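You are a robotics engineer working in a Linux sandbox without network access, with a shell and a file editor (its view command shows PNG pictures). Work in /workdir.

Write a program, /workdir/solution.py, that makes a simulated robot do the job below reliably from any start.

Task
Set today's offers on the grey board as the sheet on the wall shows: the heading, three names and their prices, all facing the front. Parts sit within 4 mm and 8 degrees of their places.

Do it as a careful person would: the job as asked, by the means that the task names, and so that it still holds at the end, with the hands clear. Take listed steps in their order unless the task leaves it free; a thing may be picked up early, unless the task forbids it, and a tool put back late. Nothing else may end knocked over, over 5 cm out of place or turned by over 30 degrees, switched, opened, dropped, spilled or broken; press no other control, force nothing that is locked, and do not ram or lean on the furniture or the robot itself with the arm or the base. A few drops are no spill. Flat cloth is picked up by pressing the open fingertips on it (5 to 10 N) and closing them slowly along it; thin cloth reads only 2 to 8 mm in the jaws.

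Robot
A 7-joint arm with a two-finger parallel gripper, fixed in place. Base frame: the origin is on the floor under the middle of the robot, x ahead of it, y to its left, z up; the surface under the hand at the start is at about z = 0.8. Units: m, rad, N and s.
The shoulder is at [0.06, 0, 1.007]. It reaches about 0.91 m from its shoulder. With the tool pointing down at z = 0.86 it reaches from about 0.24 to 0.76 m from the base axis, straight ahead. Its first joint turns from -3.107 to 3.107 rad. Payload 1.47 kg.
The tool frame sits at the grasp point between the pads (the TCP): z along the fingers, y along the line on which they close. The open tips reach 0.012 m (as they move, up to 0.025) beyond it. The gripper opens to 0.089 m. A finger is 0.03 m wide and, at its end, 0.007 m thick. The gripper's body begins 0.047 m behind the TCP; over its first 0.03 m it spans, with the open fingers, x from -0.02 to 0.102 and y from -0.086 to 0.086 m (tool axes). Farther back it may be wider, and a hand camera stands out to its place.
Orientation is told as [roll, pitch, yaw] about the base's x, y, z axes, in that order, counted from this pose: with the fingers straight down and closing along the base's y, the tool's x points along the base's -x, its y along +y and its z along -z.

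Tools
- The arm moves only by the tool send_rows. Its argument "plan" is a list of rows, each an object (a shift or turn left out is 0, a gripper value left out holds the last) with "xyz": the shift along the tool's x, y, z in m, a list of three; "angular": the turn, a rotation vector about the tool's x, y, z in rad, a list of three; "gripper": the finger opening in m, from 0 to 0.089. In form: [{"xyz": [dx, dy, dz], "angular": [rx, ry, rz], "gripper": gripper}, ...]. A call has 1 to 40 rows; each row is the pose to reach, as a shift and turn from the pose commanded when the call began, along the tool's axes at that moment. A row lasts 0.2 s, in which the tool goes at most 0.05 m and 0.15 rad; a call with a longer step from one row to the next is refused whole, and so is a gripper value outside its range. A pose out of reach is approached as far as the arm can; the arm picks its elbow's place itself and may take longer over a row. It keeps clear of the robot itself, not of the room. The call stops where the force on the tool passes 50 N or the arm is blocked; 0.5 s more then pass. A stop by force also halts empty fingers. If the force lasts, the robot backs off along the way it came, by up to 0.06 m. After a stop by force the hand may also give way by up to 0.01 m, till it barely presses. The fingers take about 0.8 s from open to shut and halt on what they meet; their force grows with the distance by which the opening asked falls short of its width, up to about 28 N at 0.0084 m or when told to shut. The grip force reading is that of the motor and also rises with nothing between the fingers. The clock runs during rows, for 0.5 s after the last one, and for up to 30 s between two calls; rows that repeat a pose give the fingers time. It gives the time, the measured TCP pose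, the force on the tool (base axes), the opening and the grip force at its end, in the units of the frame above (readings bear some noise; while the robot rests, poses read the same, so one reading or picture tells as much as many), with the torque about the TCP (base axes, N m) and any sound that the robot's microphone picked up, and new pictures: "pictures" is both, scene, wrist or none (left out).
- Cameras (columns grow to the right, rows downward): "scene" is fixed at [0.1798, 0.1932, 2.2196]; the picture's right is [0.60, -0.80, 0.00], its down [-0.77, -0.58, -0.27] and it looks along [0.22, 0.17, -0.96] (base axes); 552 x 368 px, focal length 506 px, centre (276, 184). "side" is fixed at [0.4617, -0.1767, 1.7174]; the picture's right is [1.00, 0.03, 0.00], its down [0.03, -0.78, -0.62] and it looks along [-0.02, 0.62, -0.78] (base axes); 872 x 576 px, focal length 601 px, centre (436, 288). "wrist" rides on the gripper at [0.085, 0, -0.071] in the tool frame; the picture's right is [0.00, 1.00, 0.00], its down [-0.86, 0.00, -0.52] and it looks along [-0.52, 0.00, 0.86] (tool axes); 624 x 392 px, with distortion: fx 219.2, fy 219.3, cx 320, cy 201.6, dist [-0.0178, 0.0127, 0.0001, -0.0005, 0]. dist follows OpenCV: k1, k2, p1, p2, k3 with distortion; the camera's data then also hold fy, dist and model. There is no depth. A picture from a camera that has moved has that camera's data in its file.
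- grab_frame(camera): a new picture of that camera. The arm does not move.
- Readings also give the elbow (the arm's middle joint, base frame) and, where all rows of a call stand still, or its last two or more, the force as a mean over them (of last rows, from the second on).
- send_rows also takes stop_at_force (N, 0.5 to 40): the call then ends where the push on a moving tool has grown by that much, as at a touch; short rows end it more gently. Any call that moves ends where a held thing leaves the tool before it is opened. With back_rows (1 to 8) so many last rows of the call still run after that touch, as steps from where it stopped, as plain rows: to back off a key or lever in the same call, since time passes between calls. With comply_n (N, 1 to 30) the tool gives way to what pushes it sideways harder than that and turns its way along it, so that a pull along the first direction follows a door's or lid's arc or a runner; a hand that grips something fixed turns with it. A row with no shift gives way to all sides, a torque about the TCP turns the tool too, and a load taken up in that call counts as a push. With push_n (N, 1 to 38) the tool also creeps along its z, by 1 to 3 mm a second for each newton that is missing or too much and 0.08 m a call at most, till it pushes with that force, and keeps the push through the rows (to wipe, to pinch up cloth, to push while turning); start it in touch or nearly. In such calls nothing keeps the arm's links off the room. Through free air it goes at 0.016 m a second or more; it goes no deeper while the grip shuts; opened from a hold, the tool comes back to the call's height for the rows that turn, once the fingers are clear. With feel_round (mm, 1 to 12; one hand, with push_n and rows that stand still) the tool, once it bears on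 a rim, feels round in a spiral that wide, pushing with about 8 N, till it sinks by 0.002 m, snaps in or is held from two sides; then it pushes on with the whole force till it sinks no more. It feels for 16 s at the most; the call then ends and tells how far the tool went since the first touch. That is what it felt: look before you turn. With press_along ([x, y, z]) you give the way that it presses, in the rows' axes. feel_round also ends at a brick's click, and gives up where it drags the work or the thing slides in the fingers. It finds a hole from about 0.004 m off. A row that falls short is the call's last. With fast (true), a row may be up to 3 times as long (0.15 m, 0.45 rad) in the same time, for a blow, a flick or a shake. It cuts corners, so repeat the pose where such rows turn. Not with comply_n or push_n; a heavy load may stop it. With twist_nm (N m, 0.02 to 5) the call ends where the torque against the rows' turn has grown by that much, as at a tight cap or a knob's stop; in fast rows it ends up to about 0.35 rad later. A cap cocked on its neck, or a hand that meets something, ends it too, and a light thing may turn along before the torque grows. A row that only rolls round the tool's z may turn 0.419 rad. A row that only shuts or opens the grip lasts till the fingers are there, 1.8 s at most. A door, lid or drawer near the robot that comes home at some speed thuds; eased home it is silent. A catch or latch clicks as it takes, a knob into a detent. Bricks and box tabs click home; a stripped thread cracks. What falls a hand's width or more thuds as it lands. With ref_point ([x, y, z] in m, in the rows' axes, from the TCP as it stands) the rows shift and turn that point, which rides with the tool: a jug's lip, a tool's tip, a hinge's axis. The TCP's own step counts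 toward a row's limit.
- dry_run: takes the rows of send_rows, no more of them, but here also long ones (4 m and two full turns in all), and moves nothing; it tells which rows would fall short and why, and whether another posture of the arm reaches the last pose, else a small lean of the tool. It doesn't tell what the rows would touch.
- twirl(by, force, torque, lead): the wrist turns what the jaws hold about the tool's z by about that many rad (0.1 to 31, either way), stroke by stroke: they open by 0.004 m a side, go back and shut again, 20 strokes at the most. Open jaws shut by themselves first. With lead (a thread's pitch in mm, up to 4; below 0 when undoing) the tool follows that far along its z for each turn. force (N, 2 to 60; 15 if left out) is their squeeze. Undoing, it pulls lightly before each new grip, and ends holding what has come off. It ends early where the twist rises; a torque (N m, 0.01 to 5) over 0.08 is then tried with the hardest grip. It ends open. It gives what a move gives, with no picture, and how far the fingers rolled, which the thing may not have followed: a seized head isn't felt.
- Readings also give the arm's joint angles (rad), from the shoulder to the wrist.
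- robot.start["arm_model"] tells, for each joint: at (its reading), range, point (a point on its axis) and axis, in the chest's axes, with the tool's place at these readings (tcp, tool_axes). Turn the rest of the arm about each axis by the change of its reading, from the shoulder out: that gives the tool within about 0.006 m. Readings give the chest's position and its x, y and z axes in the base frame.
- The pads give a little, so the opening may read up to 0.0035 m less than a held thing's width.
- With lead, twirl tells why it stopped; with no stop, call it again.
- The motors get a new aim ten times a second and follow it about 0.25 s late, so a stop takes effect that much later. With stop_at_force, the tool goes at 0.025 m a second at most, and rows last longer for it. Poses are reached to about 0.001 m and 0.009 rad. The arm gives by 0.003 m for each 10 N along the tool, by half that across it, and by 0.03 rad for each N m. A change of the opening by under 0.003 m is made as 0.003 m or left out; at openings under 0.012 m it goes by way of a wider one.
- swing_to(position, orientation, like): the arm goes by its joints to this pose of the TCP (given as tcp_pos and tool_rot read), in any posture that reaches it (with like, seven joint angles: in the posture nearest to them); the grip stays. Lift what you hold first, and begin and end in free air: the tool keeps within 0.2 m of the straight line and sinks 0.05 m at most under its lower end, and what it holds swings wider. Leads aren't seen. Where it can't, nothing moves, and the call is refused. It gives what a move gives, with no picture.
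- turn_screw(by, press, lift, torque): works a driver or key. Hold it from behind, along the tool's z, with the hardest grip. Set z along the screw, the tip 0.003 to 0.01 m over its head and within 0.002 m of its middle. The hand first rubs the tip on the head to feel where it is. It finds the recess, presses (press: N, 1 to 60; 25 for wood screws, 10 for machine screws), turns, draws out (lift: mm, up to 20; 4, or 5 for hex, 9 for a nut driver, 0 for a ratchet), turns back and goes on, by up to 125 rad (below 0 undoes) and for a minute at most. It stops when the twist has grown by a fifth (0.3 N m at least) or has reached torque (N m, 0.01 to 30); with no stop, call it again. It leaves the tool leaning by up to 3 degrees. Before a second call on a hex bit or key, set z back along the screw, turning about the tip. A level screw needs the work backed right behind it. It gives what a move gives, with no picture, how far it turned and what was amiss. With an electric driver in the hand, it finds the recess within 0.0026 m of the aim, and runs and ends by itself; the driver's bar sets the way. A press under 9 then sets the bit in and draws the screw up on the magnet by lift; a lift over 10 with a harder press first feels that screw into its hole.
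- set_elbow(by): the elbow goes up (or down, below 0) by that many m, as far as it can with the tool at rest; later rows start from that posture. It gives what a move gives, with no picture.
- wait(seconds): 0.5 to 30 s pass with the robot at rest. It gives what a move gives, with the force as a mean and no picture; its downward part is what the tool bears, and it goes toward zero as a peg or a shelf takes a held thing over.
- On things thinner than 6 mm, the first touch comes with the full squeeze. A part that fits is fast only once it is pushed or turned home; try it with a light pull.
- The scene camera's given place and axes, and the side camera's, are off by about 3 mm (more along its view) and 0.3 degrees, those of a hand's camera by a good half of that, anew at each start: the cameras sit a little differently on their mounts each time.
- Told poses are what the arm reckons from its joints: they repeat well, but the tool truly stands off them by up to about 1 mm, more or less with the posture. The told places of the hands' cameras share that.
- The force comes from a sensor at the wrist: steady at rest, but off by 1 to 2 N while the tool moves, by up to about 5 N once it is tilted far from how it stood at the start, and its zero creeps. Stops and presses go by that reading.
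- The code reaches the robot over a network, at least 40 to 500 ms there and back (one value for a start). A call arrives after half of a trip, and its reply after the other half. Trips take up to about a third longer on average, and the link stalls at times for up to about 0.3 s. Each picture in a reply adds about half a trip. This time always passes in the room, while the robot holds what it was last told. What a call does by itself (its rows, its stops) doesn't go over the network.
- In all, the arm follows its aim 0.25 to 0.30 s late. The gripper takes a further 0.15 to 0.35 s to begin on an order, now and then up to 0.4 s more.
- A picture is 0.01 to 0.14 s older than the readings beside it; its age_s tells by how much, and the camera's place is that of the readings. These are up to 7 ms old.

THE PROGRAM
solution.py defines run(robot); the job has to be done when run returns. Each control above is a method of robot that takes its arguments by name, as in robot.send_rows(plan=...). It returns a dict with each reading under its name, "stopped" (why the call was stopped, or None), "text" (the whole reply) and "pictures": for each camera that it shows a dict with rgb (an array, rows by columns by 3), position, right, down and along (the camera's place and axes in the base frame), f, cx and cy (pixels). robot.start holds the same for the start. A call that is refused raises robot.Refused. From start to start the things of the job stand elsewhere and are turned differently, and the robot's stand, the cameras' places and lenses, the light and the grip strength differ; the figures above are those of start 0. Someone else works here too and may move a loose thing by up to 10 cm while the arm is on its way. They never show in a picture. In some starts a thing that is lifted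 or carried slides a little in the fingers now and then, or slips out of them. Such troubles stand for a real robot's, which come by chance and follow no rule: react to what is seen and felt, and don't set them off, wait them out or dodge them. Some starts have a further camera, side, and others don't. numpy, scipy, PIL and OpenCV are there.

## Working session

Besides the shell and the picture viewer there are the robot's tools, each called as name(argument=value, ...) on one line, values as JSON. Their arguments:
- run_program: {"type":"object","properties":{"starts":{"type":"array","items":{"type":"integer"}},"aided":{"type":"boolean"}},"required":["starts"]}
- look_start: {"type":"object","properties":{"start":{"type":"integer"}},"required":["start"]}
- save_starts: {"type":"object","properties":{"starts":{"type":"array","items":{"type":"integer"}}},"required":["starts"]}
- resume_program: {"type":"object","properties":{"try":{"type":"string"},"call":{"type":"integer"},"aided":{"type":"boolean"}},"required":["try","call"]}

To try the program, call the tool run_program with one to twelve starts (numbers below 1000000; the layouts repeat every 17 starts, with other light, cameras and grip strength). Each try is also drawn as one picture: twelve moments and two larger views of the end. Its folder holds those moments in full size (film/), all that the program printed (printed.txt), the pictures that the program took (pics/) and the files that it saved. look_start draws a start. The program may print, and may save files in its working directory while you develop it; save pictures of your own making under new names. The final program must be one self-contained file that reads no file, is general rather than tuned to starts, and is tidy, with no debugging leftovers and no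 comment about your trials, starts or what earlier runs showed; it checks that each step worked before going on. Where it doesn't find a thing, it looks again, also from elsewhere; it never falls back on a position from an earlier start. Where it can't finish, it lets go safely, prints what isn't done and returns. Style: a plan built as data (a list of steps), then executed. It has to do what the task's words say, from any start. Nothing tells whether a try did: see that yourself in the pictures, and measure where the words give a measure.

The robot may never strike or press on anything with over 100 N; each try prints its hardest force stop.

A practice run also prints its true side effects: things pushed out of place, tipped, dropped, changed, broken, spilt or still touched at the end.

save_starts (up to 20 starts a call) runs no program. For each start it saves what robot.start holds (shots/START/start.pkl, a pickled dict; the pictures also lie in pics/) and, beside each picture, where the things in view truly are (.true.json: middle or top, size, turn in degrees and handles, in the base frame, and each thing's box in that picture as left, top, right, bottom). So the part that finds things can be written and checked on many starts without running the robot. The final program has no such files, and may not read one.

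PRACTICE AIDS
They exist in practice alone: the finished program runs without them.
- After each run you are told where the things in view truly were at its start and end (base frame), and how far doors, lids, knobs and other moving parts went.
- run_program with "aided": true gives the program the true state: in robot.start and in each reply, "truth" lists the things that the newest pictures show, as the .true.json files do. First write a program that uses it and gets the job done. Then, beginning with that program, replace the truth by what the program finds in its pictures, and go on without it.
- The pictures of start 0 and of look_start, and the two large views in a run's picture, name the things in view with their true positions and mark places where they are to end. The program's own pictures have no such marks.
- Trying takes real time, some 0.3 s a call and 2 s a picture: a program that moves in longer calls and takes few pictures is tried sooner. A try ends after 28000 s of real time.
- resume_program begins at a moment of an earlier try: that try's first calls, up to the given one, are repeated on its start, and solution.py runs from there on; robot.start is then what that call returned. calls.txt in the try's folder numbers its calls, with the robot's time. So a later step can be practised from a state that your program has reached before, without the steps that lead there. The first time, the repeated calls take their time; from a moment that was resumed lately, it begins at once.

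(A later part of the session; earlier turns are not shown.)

```bash
cd /workdir && cat src/p10_base.py src/p20_racks.py src/p25_read.py
```

```text
"""Sets the day's offers on the stepped grey board as the sheet on the wall shows them.

The hand camera surveys the board, the sheet and the two holders. Every field of the sheet is
paired with the part that looks the same, the pairs become a list of steps, and the steps are run.
Units: m, rad, N.
"""
import copy
from dataclasses import dataclass, field, replace
from itertools import product

import cv2
import numpy as np
from scipy.ndimage import binary_fill_holes, gaussian_filter1d, minimum_filter1d
from scipy.optimize import least_squares, linear_sum_assignment
from scipy.spatial.transform import Rotation

UP = np.array([0.0, 0.0, 1.0])

# The things of the job. A rack's frame: x to the right as seen from the front, y to the back,
# z up from the counter. A slot is (x, y, height of its rim, length of the part that it takes).
COUNTER_Z, COUNTER_FRONT, COUNTER_SIDE = 0.8, -0.235, 0.4
HEIGHT, THICK, EDGE_RADIUS = 0.048, 0.008, 0.0008
HEADING, NAME, TILE = 0.16, 0.11, 0.03
SLOT_DEPTH, SLOT_PLAY = 0.012, 0.0012
BOARD_SLOTS = ([(0.0, 0.0825, 0.102, HEADING)]
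               + [(-0.056, 0.0275 - 0.055 * row, 0.076 - 0.026 * row, NAME) for row in range(3)]
               + [(0.022 + 0.035 * col, 0.0275 - 0.055 * row, 0.076 - 0.026 * row, TILE)
                  for row in range(3) for col in range(3)])
BOARD_BLOCKS = [((-0.12, -0.0955 + 0.055 * k, 0.0), (0.12, 0.0955, 0.024 + 0.026 * k)) for k in range(4)]
PLATE_BLOCKS = [((-0.095, -0.125, 0.0), (0.095, 0.125, 0.018))]
TILE_BLOCKS = [((-0.1, -0.125, 0.0), (0.1, 0.125, 0.018))]
PLATE_SLOTS = [(0.0, 0.052 * (k - 2), 0.018, HEADING if k == 4 else NAME) for k in range(5)]
TILE_SLOTS = [(0.064 * (col - 1), 0.066 * (row - 1.5), 0.018, TILE)
              for row in range(4) for col in range(3)]
FREE_SPOTS = [(x, y) for y in (-0.165, -0.185) for x in (0.0, -0.04, 0.04)]

# The arm and its hand.
TOOL_DOWN = np.diag([-1.0, 1.0, -1.0])
ARM_LENGTH, WRIST_OFFSET, TOOL_LENGTH = 0.6487, 0.076, 0.247
SHOULDER = np.array([0.06, 0.0, 1.007])
WRIST_RANGE = 2.8
WIDE_OPEN, AJAR = 0.089, 0.024
WALL_ROOM = 0.068
SAFE_Z = 0.99
GRIP_HEIGHT = HEIGHT + 0.002
MOST_LEAN = np.radians(56)


class Trouble(Exception):
    """A step did not work."""


def turn(axes, *angles):
    return Rotation.from_euler(axes, angles[0] if len(angles) == 1 else angles).as_matrix()


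def wrap(angle):
    return (angle + np.pi) % (2 * np.pi) - np.pi


def unit(vectors):
    return vectors / np.maximum(np.linalg.norm(vectors, axis=-1, keepdims=True), 1e-12)


# ---------------------------------------------------------------- pictures

class View:
    """A picture with its camera. 'hand' is the tool's pose and opening for the hand camera."""

    def __init__(self, picture, hand=None):
        rgb = np.asarray(picture["rgb"], np.float32) / 255 + 1e-3
        top, low = rgb.max(2), rgb.min(2)
        grey = (low > 0.7 * top) & (top >= np.percentile(top, 60)) & (top < 0.98)
        white = np.median(rgb[grey], 0) if grey.sum() > 500 else np.full(3, 0.6)
        self.rgb = (rgb / white).astype(np.float32)
        self.pos = np.array(picture["position"], float)
        self.axes = Rotation.from_matrix([picture["right"], picture["down"], picture["along"]]).as_matrix()
        self.focal = np.array([picture["f"], picture.get("fy") or picture["f"]], float)
        self.centre = np.array([picture["cx"], picture["cy"]], float)
        self.dist = np.zeros(5) if picture.get("dist") is None else np.array(picture["dist"], float)
        self.hand = hand

    def shifted(self, error):
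        """The same picture from a camera that is off by 'error' (shift and turn in its own axes)."""
        view = copy.copy(self)
        view.pos = self.pos + error[:3] @ self.axes
        view.axes = Rotation.from_rotvec(error[3:]).as_matrix() @ self.axes
        return view

    def within(self, origin, axes):
        """The same view, told in another frame."""
        if self.hand is not None:
            self.hand_mask()
        view = copy.copy(self)
        view.pos, view.axes = (self.pos - origin) @ axes, self.axes @ axes
        return view

    def project(self, points):
        local = (points - self.pos) @ self.axes.T
        x, y = np.moveaxis(np.clip(local[..., :2] / np.maximum(local[..., 2:], 1e-6), -3, 3), -1, 0)
        k1, k2, p1, p2, k3 = self.dist
        r2 = x * x + y * y
        gain = 1 + r2 * (k1 + r2 * (k2 + r2 * k3))
        bent = np.stack([x * gain + 2 * p1 * x * y + p2 * (r2 + 2 * x * x),
                         y * gain + 2 * p2 * x * y + p1 * (r2 + 2 * y * y)], -1)
        return bent * self.focal + self.centre

    def shows(self, points, margin=3):
        """Which points lie in the picture and are not behind the hand."""
        pixels = self.project(points)
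        size = np.array(self.rgb.shape[1::-1])
        seen = ((pixels >= margin) & (pixels <= size - 1 - margin)).all(-1)
        seen &= (points - self.pos) @ self.axes[2] > 0.01
        if self.hand is not None:
            at = np.clip(np.round(pixels).astype(int), 0, size - 1)
            seen &= ~self.hand_mask()[at[..., 1], at[..., 0]]
        return seen

    def hand_mask(self):
        if not hasattr(self, "_hand_mask"):
            tcp, axes, opening = self.hand
            tip = 0.026 - 0.013 * max(0.0, (opening - 0.03) / 0.06) ** 2
            inner = opening / 2 - 0.001
            links = [((inner, inner + 0.011), (tip - 0.025, tip + 0.002)),
                     ((inner, inner + 0.02), (tip - 0.055, tip - 0.016)),
                     ((0.0, 0.06), (-0.062, -0.046)),
                     ((inner - 0.004, inner + 0.042), (-0.062, tip - 0.055)),
                     ((inner, 0.058 + 0.4 * opening), (-0.062, tip - 0.062))]
            mask = np.zeros(self.rgb.shape[:2], np.uint8)
            for side in (-1, 1):
                for ys, zs in links:
                    corners = np.array([(x, side * y, z) for x in (-0.018, 0.018) for y in ys for z in zs])
                    hull = cv2.convexHull(np.round(self.project(tcp + corners @ axes.T)).astype(np.int32))
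                    cv2.fillConvexPoly(mask, hull, 1)
            self._hand_mask = mask > 0
        return self._hand_mask

    def sample(self, points):
        """The colours at a grid of points."""
        pixels = self.project(points).astype(np.float32)
        return cv2.remap(self.rgb, pixels[..., 0], pixels[..., 1], cv2.INTER_LINEAR,
                         borderMode=cv2.BORDER_REPLICATE)


def grid(centre, x_axis, y_axis, width, height, step):
    """Points on a plane, as rows (from +y down to -y) by columns, with 'centre' in the middle."""
    nx, ny = int(round(width / step / 2)), int(round(height / step / 2))
    xs, ys = np.arange(-nx, nx + 1) * step, np.arange(ny, -ny - 1, -1) * step
    return centre + xs[None, :, None] * x_axis + ys[:, None, None] * y_axis


def chroma(rgb):
    return (rgb.max(-1) - rgb.min(-1)) / (rgb.max(-1) + 0.03)


def is_wood(rgb):
    red, green, blue = np.moveaxis(rgb, -1, 0)
    return (blue < 0.72 * red) & (blue > 0.2 * red) & (green > 0.55 * red) & (green < 0.88 * red)


def best_match(layers, yaws, points):
    """The best place and turn of a pattern. layers: (map, function of local x, y giving weights)."""
    step = np.linalg.norm(points[0, 1] - points[0, 0])
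    x_axis, y_axis = unit(points[0, 1] - points[0, 0]), unit(points[0, 0] - points[1, 0])
    offsets = grid(np.zeros(3), x_axis, y_axis, 0.36, 0.36, step)
    best = (-np.inf, None, None)
    for yaw in yaws:
        x, y, _ = np.moveaxis(offsets @ turn("z", yaw), -1, 0)
        score = sum(cv2.filter2D(image, -1, weights(x, y).astype(np.float32), borderType=cv2.BORDER_CONSTANT)
                    for image, weights in layers)
        at = np.unravel_index(score.argmax(), score.shape)
        if score[at] > best[0]:
            best = (float(score[at]), points[at], yaw)
    return best


def spot_board(views):
    """The score (1 is perfect), rough place and turn of the board, from its pattern of dark slots."""
    step = 0.003
    points = grid(np.array([0.35, 0.0, COUNTER_Z]), np.eye(3)[0], np.eye(3)[1], 1.1, 1.7, step)
    area = sum(slot[3] for slot in BOARD_SLOTS) * 0.006 / step ** 2
    layers = []
    for rim in sorted({slot[2] for slot in BOARD_SLOTS}):
        darkness, count = np.zeros((2,) + points.shape[:2], np.float32)
        for view in views:
            rgb = view.sample(points + rim * UP)
            light = np.log(rgb.mean(2) + 0.03)
            groove = cv2.morphologyEx(light, cv2.MORPH_BLACKHAT, np.ones((5, 5), np.uint8))
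            seen = view.shows(points + rim * UP)
            darkness += np.clip(groove / 0.5, 0, 1) * seen * (cv2.blur(chroma(rgb), (7, 7)) < 0.25)
            count += seen
        slots = [slot for slot in BOARD_SLOTS if slot[2] == rim]

        def weights(x, y, slots=slots):
            off = np.abs(y - slots[0][1])
            along = np.any([np.abs(x - slot[0]) < slot[3] / 2 for slot in slots], 0)
            beside = (off > 0.008) & (off < 0.014) & (np.abs(x) < 0.12)
            return ((off < 0.003) * np.where(along, 1.0, -0.5 * (np.abs(x) < 0.12)) - 0.4 * beside) / area
        layers.append((darkness / np.maximum(count, 1), weights))
    coarse = best_match(layers, np.radians(np.arange(-180, 1, 3)), points)
    return best_match(layers, coarse[2] + np.radians([-2, -1, 0, 1, 2]), points)


# ---------------------------------------------------------------- racks and their edges

def outline(low, high, eye, radius=0.0, spacing=0.006):
    """Points on the contour of a box seen from 'eye', with the edge's direction and outward normal."""
    low, high = np.array(low, float), np.array(high, float)
    found = []
    for axis in range(3):
        a, b = (axis + 1) % 3, (axis + 2) % 3
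        count = max(2, int((high[axis] - low[axis]) / spacing))
        for side_a in (-1, 1):
            for side_b in (-1, 1):
                corner, out = (low + high) / 2, np.zeros(3)
                out[[a, b]] = side_a, side_b
                corner = corner + out * (high - low) / 2
                facing = (eye - corner) * out > 0
                if facing[a] == facing[b]:
                    continue
                along = np.eye(3)[axis]
                normal = unit(np.cross(along, corner - eye))
                normal = normal * np.sign(normal @ out)
                for t in np.linspace(-1, 1, count) * ((high[axis] - low[axis]) / 2 - 0.002):
                    found.append((corner + t * along + radius * (normal - out), along, normal))
    return np.array(found).reshape(-1, 3, 3)


def hidden(points, eye, boxes):
    """Which points lie in or behind one of the boxes."""
    way = eye - points
    way[np.abs(way) < 1e-9] = 1e-9
    result = np.zeros(len(points), bool)
    for low, high in boxes:
        t = np.stack([(np.array(low) - points) / way, (np.array(high) - points) / way])
        enter, leave = t.min(0).max(1), t.max(0).min(1)
        result |= (enter < leave) & (leave > 0) & (enter < 1)
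    return result


@dataclass(eq=False)
class Rack:
    """The board or a holder: a body with slots. 'parts' maps a slot's number to what stands in it."""
    slots: list
    blocks: list
    origin: np.ndarray
    yaw: float
    parts: dict = field(default_factory=dict)
    pulled: float = 0.0

    @property
    def axes(self):
        return turn("z", self.yaw)

    def world(self, local):
        return self.origin + np.asarray(local, float) @ self.axes.T

    def local(self, world):
        return (np.asarray(world, float) - self.origin) @ self.axes

    def rim(self, slot):
        return self.world(self.slots[slot][:3])

    def part_box(self, slot):
        x, y, rim, length = self.slots[slot]
        half = np.array([length / 2, THICK / 2, 0])
        return np.array([x, y, rim]) - half, np.array([x, y, rim + HEIGHT - SLOT_DEPTH]) + half

    def boxes(self, grow=0.0):
        return ([(np.add(low, 2e-4), np.subtract(high, 2e-4)) for low, high in self.blocks]
                + [(low - grow, high + grow) for low, high in map(self.part_box, self.parts)])

    def slot_rims(self, slot):
        x, y, rim, length = self.slots[slot]
        ex, ey = np.eye(3)[:2]
        found = []
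        for side in (-1, 1):
            for t in np.linspace(-1, 1, int(length / 0.006)) * (length / 2 - 0.003):
                found.append(((x + t, y + side * (THICK + SLOT_PLAY) / 2, rim), ex, side * ey))
            for t in (-0.002, 0.0, 0.002):
                found.append(((x + side * (length + SLOT_PLAY) / 2, y + t, rim), ey, side * ex))
        return np.array(found)

    def edges(self, view, with_parts, spacing):
        """The edges that the view shows, in the rack's frame, and which of them are slot rims."""
        eye = self.local(view.pos)
        rims = [self.slot_rims(slot) for slot in range(len(self.slots)) if slot not in self.parts]
        body = np.concatenate([outline(*block, eye, spacing=spacing) for block in self.blocks])
        body = body[~hidden(body[:, 0] + 0.001 * body[:, 2], 2 * body[:, 0] - eye, self.boxes())]
        edges = np.concatenate(rims + [body])
        is_rim = np.arange(len(edges)) < len(edges) - len(body)
        keep = ~hidden(edges[:, 0], eye, self.boxes(grow=0.003))
        edges, is_rim = edges[keep], is_rim[keep]
        for slot in self.parts if with_parts else ():
            low, high = self.part_box(slot)
            part = outline(low, high, eye, EDGE_RADIUS, 0.01)
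            others = [self.part_box(other) for other in self.parts if other != slot]
            part = part[(part[:, 0, 2] > low[2] + 0.005) & ~hidden(part[:, 0], eye, others)]
            edges, is_rim = np.concatenate([edges, part]), np.append(is_rim, np.zeros(len(part), bool))
        keep = view.shows(self.world(edges[:, 0]))
        return edges[keep], is_rim[keep]


def find_edges(view, edges, dark_inside, reach):
    """For each expected edge point: the pixel of the best edge across it, its normal, and if it is clear."""
    pixels = view.project(edges[:, 0])
    tangent = unit(view.project(edges[:, 0] + 1e-4 * edges[:, 1]) - pixels)
    normal = tangent[:, ::-1] * [-1, 1]
    normal *= np.sign(((view.project(edges[:, 0] + 1e-4 * edges[:, 2]) - pixels) * normal).sum(1))[:, None]
    steps = np.arange(-reach - 2, reach + 2.01, 0.25)
    profile = 0
    for aside in (-1, 0, 1):
        line = ((pixels + aside * tangent)[:, None] + steps[:, None] * normal[:, None]).astype(np.float32)
        profile = profile + cv2.remap(view.rgb, line[..., 0], line[..., 1], cv2.INTER_CUBIC,
                                      borderMode=cv2.BORDER_REPLICATE).clip(0) ** 2.2 / 3
    slope = 4 * gaussian_filter1d(profile, 2, axis=1, order=1)
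    strength = np.where(dark_inside[:, None], slope.mean(2), np.sqrt((slope ** 2).mean(2)))
    contrast = strength / (gaussian_filter1d(profile.mean(2), 6, axis=1) + 0.01)
    peak = (strength > np.roll(strength, 1, 1)) & (strength >= np.roll(strength, -1, 1)) & (np.abs(steps) <= reach)
    merit = peak * np.minimum(contrast, 0.5) * np.exp(-0.5 * (steps / reach) ** 2)
    rows, best = np.arange(len(edges)), merit.argmax(1).clip(1, len(steps) - 2)
    before, top, after = (strength[rows, best + k] for k in (-1, 0, 1))
    offset = steps[best] + 0.125 * np.clip((after - before) / np.maximum(2 * top - before - after, 1e-9), -1, 1)
    return pixels + offset[:, None] * normal, normal, merit[rows, best] > 0.08


def fit_rack(rack, views, reaches, spread, with_parts=False, camera_spread=None, cover=None, spacing=0.012):
    """Fits the rack's place (and, if asked, the camera's error) to the edges in the views.

    spread: how far x, y, z and the turn may be off. cover: which points something else hides.
    Returns the fitted rack, the camera's error and the share of the edge points that agree.
    """
    scale = np.array(list(spread) + list(camera_spread or ()))
    params = np.zeros(len(scale))

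    def state(params):
        change = params * scale
        moved = copy.copy(rack)
        moved.origin, moved.yaw = rack.origin + change[:3], rack.yaw + change[3]
        return moved, [view.shifted(change[4:]) for view in views] if camera_spread else views

    def misses(params, found):
        moved, cameras = state(params)
        return [((view.project(moved.world(points)) - pixels) * normals).sum(1)
                for view, (points, pixels, normals) in zip(cameras, found)]

    share = 0.0
    for reach in reaches:
        moved, cameras = state(params)
        found, total = [], 0
        for view in cameras:
            edges, is_rim = moved.edges(view, with_parts, spacing)
            if cover is not None:
                keep = ~cover(moved.world(edges[:, 0]), view)
                edges, is_rim = edges[keep], is_rim[keep]
            if not len(edges):
                return rack, np.zeros(6), 0.0
            in_world = edges @ moved.axes.T
            in_world[:, 0] += moved.origin
            pixels, normals, clear = find_edges(view, in_world, is_rim, reach)
            found.append((edges[clear, 0], pixels[clear], normals[clear]))
            total += len(edges)

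        def cost(params):
            miss = np.concatenate(misses(params, found)) / (0.2 * reach)
            return np.concatenate([0.5 * np.sign(miss) * np.sqrt(np.log1p(miss ** 2)), params])
        params = least_squares(cost, params, max_nfev=15).x
        share = (np.abs(np.concatenate(misses(params, found))) < 1.2).sum() / max(total, 30)
    return state(params)[0], (params * scale)[4:], share


def spot_holder(views, board, side):
    """The score (1 is perfect), rough place and turn of the wooden holder on one side of the board."""
    step = 0.004
    points = grid(board.world([0.3 * side, -0.06, 0.018]), *board.axes.T[:2], 0.6, 0.6, step)
    wood, count = np.zeros((2,) + points.shape[:2], np.float32)
    for view in views:
        rgb, seen = view.sample(points), view.shows(points)
        wood += seen * np.where(is_wood(rgb), 1.0, np.where(chroma(rgb) > 0.35, 0.5, 0.0))
        count += seen
    layer = np.where(count > 0, wood / np.maximum(count, 1) - 0.3, 0).astype(np.float32)

    def weights(x, y):
        outside = np.maximum(np.abs(x) - 0.0975, np.abs(y) - 0.125)
        rough = np.clip(-outside / step * 2, -1, 1) * (outside < 0.02)
        return rough / (0.7 * (rough > 0).sum() - 0.3 * rough[rough < 0].sum())
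    return best_match([(layer, weights)], board.yaw + np.radians(np.arange(-45, 46, 1.5)), points)


# ---------------------------------------------------------------- reading the sheet and the parts

def blobs(mask, least_area):
    """The boxes (left, top, width, height) of the solid, oblong patches in a mask."""
    stats = cv2.connectedComponentsWithStats(binary_fill_holes(mask).astype(np.uint8), connectivity=4)[2]
    return [box[:4] for box in stats[1:] if box[4] > max(least_area, 0.75 * box[2] * box[3])]


def wall_points(board, back, step):
    return grid(board.world([0, back, 0.4]), board.axes[:, 0], UP, 0.9, 0.5, step)


def wall_distance(views, board):
    """How far the sheet hangs behind the board's middle: where two views of it agree."""
    def disagreement(back):
        points = wall_points(board, back, 0.004)
        one, other = (view.sample(points) for view in views)
        coloured = np.maximum(chroma(one), chroma(other)) > 0.35
        coloured &= views[0].shows(points) & views[1].shows(points)
        return np.abs(one - other)[coloured].mean() if coloured.sum() > 300 else np.inf
    rough = min(np.arange(0.1, 0.4, 0.008), key=disagreement)
    return min(rough + np.arange(-0.007, 0.0075, 0.001), key=disagreement)


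def read_sheet(views, board, back):
    """The pictures of the sheet's fields in the order of the board's slots, or None."""
    points = wall_points(board, back, 0.001)
    seen = [view.shows(points) / np.linalg.norm(points - view.pos, axis=-1) ** 4 for view in views]
    sheet = sum(view.sample(points) * weight[..., None] for view, weight in zip(views, seen))
    sheet = (sheet / np.maximum(sum(seen), 1e-9)[..., None]).astype(np.float32)
    coloured = cv2.morphologyEx((chroma(sheet) > 0.33).astype(np.uint8), cv2.MORPH_OPEN, np.ones((2, 2)))
    bars = sorted((box for box in blobs(coloured, 3000) if box[2] > 2 * box[3]), key=lambda box: box[1])
    if len(bars) != 4:
        return None
    boxes = list(bars)
    for left, top, width, height in bars[1:]:
        band = sheet[top:top + height, left + width:left + width + 4 * height].mean(2)
        for level in np.linspace(0.85, 0.55, 7) * np.percentile(band, 90):
            light = binary_fill_holes(np.pad(band > level, ((1, 1), (0, 0))))[1:-1]
            cells = sorted((box for box in blobs(light, 0.4 * height ** 2) if box[2] < height), key=lambda box: box[0])
            if len(cells) >= 3 and np.ptp([cell[2] for cell in cells[:3]]) < 0.12 * height:
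                break
        else:
            return None
        boxes += [(left + width + cell[0], top, cell[2], height) for cell in cells[:3]]
    return [sheet[top:top + height, left:left + width] for left, top, width, height in boxes]


def face_of(rack, slot, views):
    """The picture of the front of the part in a slot, from the view that shows it best, or None."""
    low, high = rack.part_box(slot)
    local = grid(np.array([(low[0] + high[0]) / 2, low[1], (low[2] + high[2]) / 2]), np.eye(3)[0], UP,
                 high[0] - low[0], high[2] - low[2], 0.0006)
    points, others = rack.world(local), [rack.part_box(other) for other in rack.parts if other != slot]

    def worth(view):
        eye = rack.local(view.pos)
        clear = view.shows(points[::4, ::4]).ravel() & ~hidden(local[::4, ::4].reshape(-1, 3), eye, others)
        corners = view.project(points[[0, 0, -1, -1], [0, -1, -1, 0]]).astype(np.float32)
        return (eye[1] < low[1]) * clear.mean() ** 6 * cv2.contourArea(corners)
    best = max(views, key=worth)
    return best.sample(points) if worth(best) > 60 else None


def lettering(picture, dark_ink):
    """A field's or a face's ground colour and its lettering, at 48 rows to its height."""
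    size = (int(round(48 * picture.shape[1] / picture.shape[0])), 48)
    picture = cv2.resize(picture, size, interpolation=cv2.INTER_AREA)[2:-2, 5:-5]
    light = np.pad(cv2.GaussianBlur(picture[..., 1], (0, 0), 0.7), 8, mode="edge")
    ink = cv2.morphologyEx(light, cv2.MORPH_BLACKHAT if dark_ink else cv2.MORPH_TOPHAT,
                           np.ones((17, 17), np.uint8))[8:-8, 8:-8]
    ground = np.median(picture[ink <= np.percentile(ink, 40)], 0)
    return ground / ground.sum(), np.pad(ink, 8)


def strokes(ink, blur):
    band = cv2.GaussianBlur(ink, (0, 0), blur) - cv2.GaussianBlur(ink, (0, 0), 5)
    return band / (np.linalg.norm(band) + 1e-9)


def likeness(wanted, face):
    """How well a part's face agrees with a field of the sheet in colour and lettering (1 is perfect)."""
    if face is None:
        return -1.0
    rows = wanted[:, 4:-4, 1].mean(1)
    dark_ink = np.median(rows[12:-12]) < np.median(rows[[3, 4, 5, -6, -5, -4]])
    (colour, pattern), (face_colour, ink) = lettering(wanted, dark_ink), lettering(face, dark_ink)
    margins = [(int(0.25 * size),) * 2 for size in pattern.shape]
    inks = [np.pad(strokes(ink, blur), margins) for blur in (1.0, 1.8, 2.6)]
    agreement = 0.0
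    for width in range(int(0.8 * pattern.shape[1]), int(1.3 * pattern.shape[1]), 2):
        size = (width, int(round(width * pattern.shape[0] / pattern.shape[1])))
        if size[0] <= inks[0].shape[1]:
            scaled = strokes(cv2.resize(pattern, size), 1.0)
            agreement = max(agreement, *(cv2.matchTemplate(each, scaled, cv2.TM_CCORR).max() for each in inks))
    return agreement - 2 * max(0.0, np.abs(colour - face_colour).sum() - 0.2)
```

```bash
cd /workdir && cat src/p30_arm.py src/p35_grip.py src/p50_job.py
```

```text
# ---------------------------------------------------------------- the arm

@dataclass
class Pose:
    """A tool pose. At yaw 0 the hand camera looks along +x; a negative pitch raises its gaze.

    The yaw is not wrapped: it also tells which way the wrist is wound.
    """
    pos: np.ndarray
    yaw: float
    roll: float = 0.0
    pitch: float = 0.0

    @classmethod
    def of(cls, pos, axes, near_yaw):
        yaw, roll, pitch = Rotation.from_matrix(axes @ TOOL_DOWN).as_euler("ZXY")
        return cls(np.array(pos, float), near_yaw + wrap(yaw - near_yaw), roll, pitch)

    @property
    def frame(self):
        """The hand's axes with z from the fingers to the wrist."""
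        return turn("ZXY", self.yaw, self.roll, self.pitch)

    @property
    def axes(self):
        return self.frame @ TOOL_DOWN

    @property
    def angles(self):
        return np.array([self.yaw, self.roll, self.pitch])

    def plus(self, shift):
        return Pose(self.pos + shift, *self.angles)

    def at_least(self, height):
        return self.plus(max(0.0, height - self.pos[2]) * UP)

    def spare_reach(self):
        """How much farther the arm could stretch in this pose."""
        back = -self.axes[:, 2]
        span = self.pos + TOOL_LENGTH * back - SHOULDER
        along = span @ back
        return ARM_LENGTH - np.hypot(along, np.linalg.norm(span - along * back) - WRIST_OFFSET)

    def within_reach(self, spare=0.015):
        """This pose, drawn toward the robot as far as needed."""
        pose = self
        for _ in range(100):
            if pose.spare_reach() >= spare:
                break
            pose = pose.plus(0.003 * unit((SHOULDER - pose.pos) * [1, 1, 0]))
        return pose


def wound(pos, yaw, scope=WRIST_RANGE):
    """The yaw as the wrist can take it at this place, or the nearest that it can."""
    middle = np.arctan2(pos[1], pos[0] - SHOULDER[0]) - np.pi
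    return middle + np.clip(wrap(yaw - middle), -scope, scope)


class Arm:
    """Moves the tool through poses, keeps track of where it is told to be and takes pictures."""

    def __init__(self, robot):
        self.robot, self.reply = robot, robot.start
        joints = self.reply["joint angles"]
        pos = self.reply["tcp_pos"]
        self.pose = Pose(np.array(pos, float), np.arctan2(pos[1], pos[0] - SHOULDER[0]) - np.pi - joints[6])
        self.pose = self.measured()
        self.mounts, self.camera_error = [], np.zeros(6)

    def measured(self):
        axes = turn("xyz", *self.reply["tool_rot"]) @ TOOL_DOWN
        return Pose.of(self.reply["tcp_pos"], axes, self.pose.yaw)

    @property
    def opening(self):
        return self.reply["opening"]

    def view(self, camera="wrist"):
        """The picture of the last reply. The hand camera's place also gives the finest tool pose."""
        view = View(self.reply["pictures"][camera])
        if camera != "wrist":
            return view
        read = self.measured()
        if len(self.mounts) < 12:
            self.mounts.append(np.vstack([view.axes, view.pos - read.pos]) @ read.axes)
        mount = np.mean(self.mounts, 0)
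        axes = Rotation.from_matrix(view.axes.T @ mount[:3]).as_matrix()
        view.hand = (view.pos - axes @ mount[3], axes, self.opening)
        return view.shifted(self.camera_error)

    def move(self, *poses, grip=None, step=0.04, guard=None, hold=0, pictures="none"):
        """Goes through the poses in straight lines. Returns False if something stopped it."""
        path, last = [], self.pose
        for pose in poses or [self.pose]:
            shift, swing = pose.pos - last.pos, pose.angles - last.angles
            count = max(1, int(np.ceil(max(np.linalg.norm(shift) / step, np.abs(swing).sum() / 0.14))))
            path += [Pose(last.pos + shift * k / count, *(last.angles + swing * k / count))
                     for k in range(1, count + 1)]
            last = pose
        path += [last] * hold
        while path:
            start, rows = self.pose, []
            while path and len(rows) < 40 and np.abs(path[0].angles - start.angles).sum() < 2.9:
                self.pose = path.pop(0)
                rows.append({"xyz": ((self.pose.pos - start.pos) @ start.axes).tolist(),
                             "angular": Rotation.from_matrix(start.axes.T @ self.pose.axes).as_rotvec().tolist()})
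                if grip is not None:
                    rows[-1]["gripper"] = grip
            options = {"stop_at_force": guard} if guard else {}
            try:
                self.reply = self.robot.send_rows(plan=rows, pictures="none" if path else pictures, **options)
            except self.robot.Refused as refusal:
                self.pose = start
                raise Trouble(f"a move was refused ({refusal})") from None
            if self.reply["stopped"] or np.linalg.norm(self.reply["tcp_pos"] - self.pose.pos) > 0.006 \
                    or "out of reach" in self.reply["text"]:
                self.pose = self.measured()
                return False
        return True

    def feel_round(self):
        """Presses along the tool and feels round in a small spiral till the held part sinks."""
        self.reply = self.robot.send_rows(plan=[{"xyz": [0, 0, 0]}] * 3, push_n=8, feel_round=3, pictures="none")
        self.settle()

    def settle(self):
        """Takes the commanded pose anew from the readings."""
        self.pose = self.measured()

    def go(self, *poses, **options):
        """A move through free air."""
        if not self.move(*poses, **options):
            raise Trouble(f"the arm did not get through ({self.reply['stopped'] or 'it fell short'})")

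    def look(self, *poses, pictures="wrist", **options):
        """Goes through the poses in free air, settles and returns the hand camera's view."""
        self.go(*poses, hold=2, pictures=pictures, **options)
        view = self.view()
        self.pose = Pose.of(*view.hand[:2], self.pose.yaw)
        return view

    def camera_at(self, place, yaw, pitch=0.0):
        """The pose that brings the hand camera as near to this place and gaze as the arm can."""
        mount = np.mean(self.mounts, 0)[3]
        pose = Pose(place, wound(place, yaw), 0.0, pitch)
        for _ in range(2):
            pose = Pose(place - pose.axes @ mount, pose.yaw, 0.0, pitch).within_reach()
            pose.yaw = wound(pose.pos, yaw)
        return pose


# ---------------------------------------------------------------- the part in the hand

@dataclass
class Grip:
    """How a part sits in the hand's frame: the middle of its lower edge, its tilt and its skew."""
    offset: np.ndarray
    tilt: float = 0.0
    skew: float = 0.0

    @property
    def axes(self):
        return turn("ZY", self.skew, self.tilt)

    def pose_for(self, foot, yaw, roll=0.0):
        """The tool pose that sets the part upright with its lower edge at 'foot'."""
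        pose = Pose(foot, yaw - self.skew, roll, -self.tilt)
        return pose.plus(-pose.frame @ self.offset)


def part_block(length, grow=0.0):
    return np.array([-length / 2, -THICK / 2, 0]) - grow, np.array([length / 2, THICK / 2, HEIGHT]) + grow


def corner_signs(view, eye, angles, coloured):
    """For each bearing along a held part: how much it looks like its lower, near or far upper corner."""
    rays = np.stack([np.sin(angles), 0 * angles, -np.cos(angles)], -1)
    strip = eye + 0.11 * rays[:, None] + np.linspace(-0.0012, 0.0012, 5)[:, None] * [0, 1, 0]
    profile = (view.sample(strip) ** 2.2).mean(1)
    own = np.median(profile[(angles > 0.6) & (angles < 0.68)], 0)
    trait = own - coloured * own.mean()
    amount = profile @ trait / (own @ trait + 1e-9)
    rise = 10 * gaussian_filter1d(amount, 4, order=1)
    change = 10 * np.sqrt((gaussian_filter1d(profile, 4, axis=0, order=1) ** 2).mean(1))
    change /= gaussian_filter1d(profile.mean(1), 12) + 0.02
    if coloured:
        within = minimum_filter1d(amount, 30) > 0.4
        signs = [rise, gaussian_filter1d(change * within, 10), -rise]
    else:
        signs = [10 * gaussian_filter1d(np.sqrt(amount.clip(0)), 4, order=1), -rise, 0.5 * change]
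    return [np.log1p(sign.clip(0) / 0.1) for sign in signs]


def fit_grip(view, length, grip):
    """Measures the grip anew. The camera sees the part edge-on: three of its corners tell its place."""
    view = view.within(view.hand[0], view.hand[1] @ TOOL_DOWN)
    eye, angles = view.pos * [1, 0, 1], np.arange(-0.3, 1.3, 0.001)
    signs = corner_signs(view, eye, angles, length > TILE)
    passed = np.cumsum((signs[0] - 0.5).clip(0)) / 20
    end, top = length / 2 - EDGE_RADIUS, HEIGHT - EDGE_RADIUS

    def merit(x, z, tilt):
        def bearing(along, up, side):
            across = x + along * np.cos(tilt) + up * np.sin(tilt) - eye[0]
            below = eye[2] - (z - along * np.sin(tilt) + up * np.cos(tilt))
            return np.arctan2(across, below) + side * EDGE_RADIUS / np.hypot(across, below)
        corners = [np.minimum(bearing(-end, EDGE_RADIUS + 0.0003, -1), bearing(-end, top, -1)),
                   bearing(-end, top, 0), bearing(end, top, 1)]
        inside = np.interp(corners[0] + 0.06, angles, passed) - np.interp(corners[0] + 0.015, angles, passed)
        changes = (x - grip.offset[0]) / 0.0012, (z - grip.offset[2]) / 0.0007, (tilt - grip.tilt) / 0.012
        return (sum(np.interp(corner, angles, sign) for corner, sign in zip(corners, signs)) - inside
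                - 0.2 * sum(np.log1p(change ** 2) for change in changes))

    best = np.array([grip.offset[0], grip.offset[2] - 0.004, grip.tilt])
    for spans in ((0.012, 0.014, 0.2), (0.001, 0.0015, 0.015)):
        trials = np.meshgrid(*(at + np.linspace(-span, span, 61) for at, span in zip(best, spans)))
        merits = merit(*trials)
        best = np.array([trial.flat[merits.argmax()] for trial in trials])
    grip = Grip(np.array([best[0], 0.0, best[1]]), best[2])
    body = Rack([], [part_block(length)], np.zeros(3), 0.0)
    body = fit_rack(body, [view.within(grip.offset, grip.axes)], (4, 3, 2), (1e-5, 0.001, 1e-5, 0.003),
                    spacing=0.003)[0]
    return Grip(grip.offset + body.origin, grip.tilt, body.yaw)


# ---------------------------------------------------------------- the job

@dataclass(eq=False)
class Part:
    """A plate or a tile, and where it stands."""
    length: float
    face: np.ndarray
    rack: Rack
    slot: int


@dataclass
class Step:
    what: str
    action: object
    arguments: tuple = ()


def slot_name(slot):
    if slot < 4:
        return f"name {slot}" if slot else "the heading"
    return f"digit {(slot - 4) % 3 + 1} of price {(slot - 4) // 3 + 1}"


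class Job:
    def __init__(self, robot):
        self.arm = Arm(robot)
        self.board = self.wall = self.fields = self.grip = None
        self.holders, self.parts, self.views = [], [], []

    # ------------------------------------------------------------ the plans

    def survey_plan(self):
        return [Step("find the board", self.find_board),
                Step("check the hand camera against the board", self.calibrate),
                Step("read the sheet", self.read_sheet),
                Step("look over the left holder", self.survey_holder, (-1,)),
                Step("look over the right holder", self.survey_holder, (1,))]

    def work_plan(self):
        scores = np.array([[likeness(wanted, part.face) if part.length == slot[3] else -9.0 for part in self.parts]
                           for wanted, slot in zip(self.fields, BOARD_SLOTS)])
        pairs = list(zip(*linear_sum_assignment(scores, maximize=True)))
        log("scores", [(int(k), round(float(scores[slot, k]), 2)) for slot, k in pairs])
        self.wanted = [self.parts[k] for _, k in pairs]
        return ([Step(f"set {slot_name(slot)}", self.set_part, (self.parts[k], slot)) for slot, k in pairs]
                + [Step("put a holder back", self.put_back, (holder,)) for holder in self.holders]
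                + [Step("check the board", self.check_board)])

    # ------------------------------------------------------------ getting about

    def side(self, point):
        return 1 if self.board.local(point)[0] > 0 else -1

    def way_to(self, goal):
        """Poses that lead up, across and down to the goal. The wrist turns well clear of the wall."""
        path = [self.arm.pose.at_least(SAFE_Z), goal.at_least(SAFE_Z)]
        if abs(goal.yaw - self.arm.pose.yaw) > 0.5:
            path[1:1] = [pose.plus(-max(0.0, self.board.local(pose.pos)[1] + 0.02) * self.board.axes[:, 1])
                         for pose in path]
        return [pose.within_reach() for pose in path] + [goal]

    def look_from(self, rack, place, yaw, pitch=0.0, **options):
        """The view from a place and with a gaze that are given in a rack's frame."""
        goal = self.arm.camera_at(rack.world(place), rack.yaw + yaw, pitch)
        return self.arm.look(*self.way_to(goal), grip=None if self.grip else WIDE_OPEN, **options)

    def grasp_pose(self, rack, slot, above=0.0):
        """The pose for the part in a slot, with the hand camera on the side away from the board."""
        pos = rack.rim(slot) + (GRIP_HEIGHT - SLOT_DEPTH + above) * UP
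        return Pose(pos, wound(pos, rack.yaw - np.pi * (self.side(pos) > 0)))

    # ------------------------------------------------------------ the survey

    def find_board(self):
        arm = self.arm
        for bearing in (None, 0.6, 0.0, -0.6, 1.2):
            if bearing is not None:
                place = np.array([0.4 * np.cos(bearing), 0.4 * np.sin(bearing), 1.15])
                arm.look(arm.pose.at_least(1.1), Pose(place, wound(place, bearing - np.pi / 2)), pictures="both")
            self.views = [arm.view("scene"), arm.view()]
            score, place, yaw = spot_board(self.views)
            if score < 0.25:
                continue
            self.board = Rack(BOARD_SLOTS, BOARD_BLOCKS, place, yaw)
            self.views.append(self.look_from(self.board, (-0.085, -0.1, 0.35), 0.0, pictures="both"))
            self.board, _, share = fit_rack(self.board, self.views[-1:], (8, 5, 3, 2), (0.01, 0.01, 0.003, 0.03))
            log("board", score, share)
            if share > 0.7:
                self.views.append(arm.view("scene"))
                return
        raise Trouble("the board was not found")

    def calibrate(self):
        """Finds how the hand camera sits on its mount from views of the board from four sides."""
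        views = [self.look_from(self.board, *station) for station in (
            ((0.07, -0.02, 0.25), -np.pi), ((0.0, 0.03, 0.26), -np.pi / 2), ((-0.07, -0.02, 0.25), 0.0),
            ((-0.06, -0.14, 0.24), np.pi / 2 - 0.45, -0.3))]
        self.board, self.arm.camera_error, share = fit_rack(
            self.board, views + self.views[2:3], (5, 3, 2, 2), (0.01, 0.01, 0.001, 0.03),
            camera_spread=(0.003,) * 3 + (0.004,) * 3)
        log("cal", share, self.board.origin, np.degrees(self.board.yaw), self.arm.camera_error * 1000)
        if share < 0.7:
            raise Trouble("the views of the board do not agree")

    def read_sheet(self):
        views = []
        for place in ((-0.05, -0.12, 0.40), (-0.17, -0.14, 0.42), (0.05, -0.17, 0.44), (-0.1, -0.2, 0.36)):
            views.append(self.look_from(self.board, place, np.pi / 2 - 0.45, -0.85))
            if len(views) > 1:
                self.wall = wall_distance(views[-2:], self.board)
                self.fields = read_sheet(views, self.board, self.wall)
                if self.fields:
                    return
        raise Trouble("the sheet could not be read")

    def locate_holder(self, side, kinds):
        """Looks for the holder on one side of the board. kinds: the racks that it may be."""
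        views = self.views
        for aside, forward in ((0.08, 0.02), (0.03, 0.09), (0.12, -0.02), (0.0, 0.0)):
            _, place, yaw = spot_holder(views, self.board, side)
            rough = Rack([], [], place - 0.018 * UP, yaw)
            top = self.look_from(rough, (aside * side, -forward, 0.27), -np.pi * (side > 0), pictures="both")
            views = [top, self.arm.view("scene")]
            _, place, yaw = spot_holder(views, self.board, side)
            fits = [fit_rack(replace(kind, origin=place - 0.018 * UP, yaw=yaw), [top], (8, 5, 3, 2),
                             (0.01, 0.01, 0.001, 0.05), with_parts=True) for kind in kinds]
            holder, _, share = max(fits, key=lambda fit: fit[2])
            log("holder", side, np.array([fit[2] for fit in fits]), holder.origin, np.degrees(holder.yaw))
            if share > 0.7:
                self.views = views + self.views
                return holder
        raise Trouble("a holder was not found")

    def survey_holder(self, side):
        kinds = [Rack(slots, blocks, None, 0.0, dict.fromkeys(range(len(slots))))
                 for slots, blocks in ((PLATE_SLOTS, PLATE_BLOCKS), (TILE_SLOTS, TILE_BLOCKS))]
        for _ in range(3):
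            holder = self.locate_holder(side, kinds)
            views = [self.look_from(holder, (0, y, 0.17), np.pi / 2, -0.35) for y in (-0.17, -0.055)]
            holder, _, share = fit_rack(holder, views + self.views[:1], (3, 2), (0.001, 0.001, 0.001, 0.005), with_parts=True)
            log("fronts", share, holder.origin[2] * 1000)
            if share > 0.8:
                break
        else:
            raise Trouble("the parts in a holder could not be made out")
        for slot in holder.parts:
            holder.parts[slot] = Part(holder.slots[slot][3], face_of(holder, slot, views), holder, slot)
        self.holders.append(holder)
        self.parts += holder.parts.values()

    # ------------------------------------------------------------ taking from a holder

    def shortfall(self, holder, slot):
        """How far the holder has to come forward for the hand to get at this slot."""
        for pull in np.arange(0, 0.2, 0.004):
            pose = self.grasp_pose(holder, slot, 0.064).plus(-pull * self.board.axes[:, 1])
            if pose.spare_reach() > 0.008 and self.wall - self.board.local(pose.pos)[1] > WALL_ROOM:
                break
        return pull

    def relocate(self, holder):
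        self.views = [self.look_from(self.board, (0.2 * self.side(holder.origin), -0.1, 0.35),
                                     -np.pi * (self.side(holder.origin) > 0), pictures="both"), self.arm.view("scene")]
        found = self.locate_holder(self.side(holder.origin), [holder])
        holder.origin[:2], holder.yaw = found.origin[:2], found.yaw

    def close_on(self, holder, slot):
        """Grips the part in a slot. Returns False if the holder was not where it had been."""
        arm = self.arm
        view = arm.look(*self.way_to(self.grasp_pose(holder, slot, 0.045)), grip=AJAR)
        fitted, _, share = fit_rack(holder, [view], (8, 5, 3, 2), (0.004, 0.004, 0.00005, 0.03), with_parts=True)
        log("hover", slot, round(share, 2), (fitted.origin - holder.origin) @ holder.axes * 1000)
        if share > 0.6:
            holder.origin, holder.yaw = fitted.origin, fitted.yaw
            if arm.move(self.grasp_pose(holder, slot, 0.03), self.grasp_pose(holder, slot), guard=4):
                arm.go(grip=0.0)
                if 0.004 < arm.opening < 0.011:
                    return True
            log("grip failed", arm.reply["text"])
            self.let_go()
        self.relocate(holder)
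        return False

    def let_go(self, **options):
        arm = self.arm
        arm.move(grip=AJAR - 0.004)
        self.grip = None
        arm.move(arm.pose.plus(0.045 * arm.pose.frame[:, 2]).within_reach(0.002), step=0.025, hold=1, **options)

    def slide(self, holder, distance):
        """Slides a holder forward (or back) by a part that stands in it."""
        shift = -distance * self.board.axes[:, 1]
        ends = [holder, replace(holder, origin=holder.origin + shift)]
        handle = min(holder.parts, key=lambda slot: (max(self.shortfall(end, slot) for end in ends),
                                                     abs(holder.slots[slot][0]), abs(holder.slots[slot][1])))
        if self.close_on(holder, handle):
            start = self.arm.pose
            self.arm.move(start.plus(shift), guard=15)
            holder.origin = holder.origin + (self.arm.pose.pos - start.pos) * [1, 1, 0]
            holder.pulled += (start.pos - self.arm.pose.pos) @ self.board.axes[:, 1]
            log("slid", distance, holder.pulled, self.arm.reply["stopped"])
            self.let_go()

    def take(self, part):
        holder = part.rack
        for _ in range(5):
            if self.shortfall(holder, part.slot) > 0:
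                self.slide(holder, 0.006 + max(self.shortfall(holder, other.slot)
                                               for other in self.wanted if other.rack is holder))
            elif self.close_on(holder, part.slot):
                del holder.parts[part.slot]
                part.rack = None
                self.grip = Grip(np.array([0.0, 0.0, -GRIP_HEIGHT]))
                self.carry(*(self.arm.pose.plus(height * UP) for height in (0.006, 0.016, 0.035, 0.064)))
                return
        raise Trouble("the part could not be taken")

    def put_back(self, holder):
        for _ in range(3):
            if abs(holder.pulled) < 0.01:
                return
            self.slide(holder, -holder.pulled)
        raise Trouble("the holder could not be slid back")

    # ------------------------------------------------------------ setting on the board

    def carry(self, *poses, **options):
        done = self.arm.move(*poses, **options)
        if not done and "changed by as much" not in (self.arm.reply["stopped"] or ""):
            log("carry stopped", self.arm.opening, self.arm.reply["ft_force"], self.arm.reply["text"].split("\n")[-3:])
        if self.arm.opening < 0.003 or (not done and "guard" not in options and self.arm.reply["stopped"]):
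            raise Trouble("the part was dropped")
        return done

    def over(self, board, slot, above):
        """The pose that holds the part's lower edge this far over a slot, leaning if the reach is short."""
        foot = board.rim(slot)
        yaw = self.arm.pose.yaw + wrap(2 * (board.yaw - self.arm.pose.yaw)) / 2
        for lean in np.radians(np.arange(0, 6.1, 0.5)) * np.cos(yaw - board.yaw):
            if self.grip.pose_for(foot + max(above, 0.0) * UP, yaw, lean).spare_reach() > 0.005:
                break
        return self.grip.pose_for(foot + above * UP, yaw, lean)

    def held_place(self):
        """The middle of the held part's lower edge and the part's axes."""
        pose = self.arm.measured()
        return pose.pos + pose.frame @ self.grip.offset, pose.frame @ self.grip.axes

    def bring(self, part, slot):
        """Carries the held part to beside the board and along its step to over the slot."""
        arm, board = self.arm, self.board
        in_the_way = any(BOARD_SLOTS[other][1] == BOARD_SLOTS[slot][1] for other in board.parts)
        goal = self.over(board, slot, 0.052 if in_the_way else 0.022)
        high = goal.at_least(arm.pose.pos[2])
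        aside = self.side(arm.pose.pos) * (0.15 + part.length / 2) - BOARD_SLOTS[slot][0]
        self.carry(arm.pose.at_least(high.pos[2]).within_reach(0.005),
                   high.plus(aside * board.axes[:, 0]).within_reach(0.005), high, goal)

    def insert(self, part, slot):
        arm = self.arm
        for _ in range(5):
            if not self.carry(self.over(self.board, slot, 0.009), guard=4, hold=1, pictures="wrist"):
                self.carry(arm.pose.plus(0.008 * UP), hold=2, pictures="wrist")
            view = arm.view()
            arm.pose = Pose.of(*view.hand[:2], arm.pose.yaw)
            self.grip = fit_grip(view, part.length, self.grip)
            foot, axes = self.held_place()
            board, _, share = fit_rack(self.board, [view], (4, 3, 2), (0.002, 0.002, 0.0001, 0.004), cover=lambda points, view: hidden(
                (points - foot) @ axes, (view.pos - foot) @ axes, [part_block(part.length, 0.002)]))
            log("over", slot, share, (board.origin - self.board.origin) @ board.axes * 1000, "grip",
                (self.grip.offset + GRIP_HEIGHT * UP) * 1000, np.degrees([self.grip.tilt, self.grip.skew, arm.pose.roll]))

            def depth():
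                return board.rim(slot)[2] - self.held_place()[0][2]
            home = self.over(board, slot, -SLOT_DEPTH - 0.002)
            self.carry(self.over(board, slot, 0.004), home, guard=5, step=0.003)
            log("depth", depth() * 1000, arm.reply["ft_force"])
            if depth() < 0.008:
                self.carry(home, guard=7, step=0.002)
                log("depth 2", depth() * 1000, arm.reply["ft_force"])
            if depth() < 0.008:
                before = arm.pose.pos
                arm.feel_round()
                log("felt", depth() * 1000, (arm.pose.pos - before) @ board.axes * 1000, arm.reply["ft_force"], arm.reply["text"].split("\n")[-1])
            if depth() > 0.008:
                return
            self.carry(arm.pose.plus(0.01 * UP))
        raise Trouble("the part does not go into its slot")

    def set_part(self, part, slot):
        self.take(part)
        self.bring(part, slot)
        self.insert(part, slot)
        self.let_go(pictures="wrist")
        self.board.parts[slot], part.rack, part.slot = part, self.board, slot

    def check_board(self):
        self.look_from(self.board, (0, -0.2, 0.22), np.pi / 2, -0.45)

    def withdraw(self):
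        if self.grip:
            self.let_go()
        if self.board:
            self.look_from(self.board, (-0.085, -0.12, 0.37), 0.0)


def run(robot):
    job = Job(robot)
    for plan in (job.survey_plan, job.work_plan):
        for step in plan():
            try:
                step.action(*step.arguments)
            except Trouble as trouble:
                print(f"Not done: {step.what} ({trouble}).")
                log("TROUBLE", step.what, trouble)
                job.arm.look(pictures="both")
                if job.grip:
                    spot = Rack([], [], job.arm.pose.pos * [1, 1, 0] + 0.8 * UP, job.board.yaw)
                    job.grip = None
                    job.look_from(spot, (-0.07, -0.03, 0.28), 0.0)
                    job.look_from(spot, (0.07, -0.03, 0.28), -np.pi)
                    job.look_from(spot, (0.0, -0.16, 0.24), np.pi / 2, -0.3)
                job.withdraw()
                if plan == job.survey_plan:
                    return
    job.withdraw()
```

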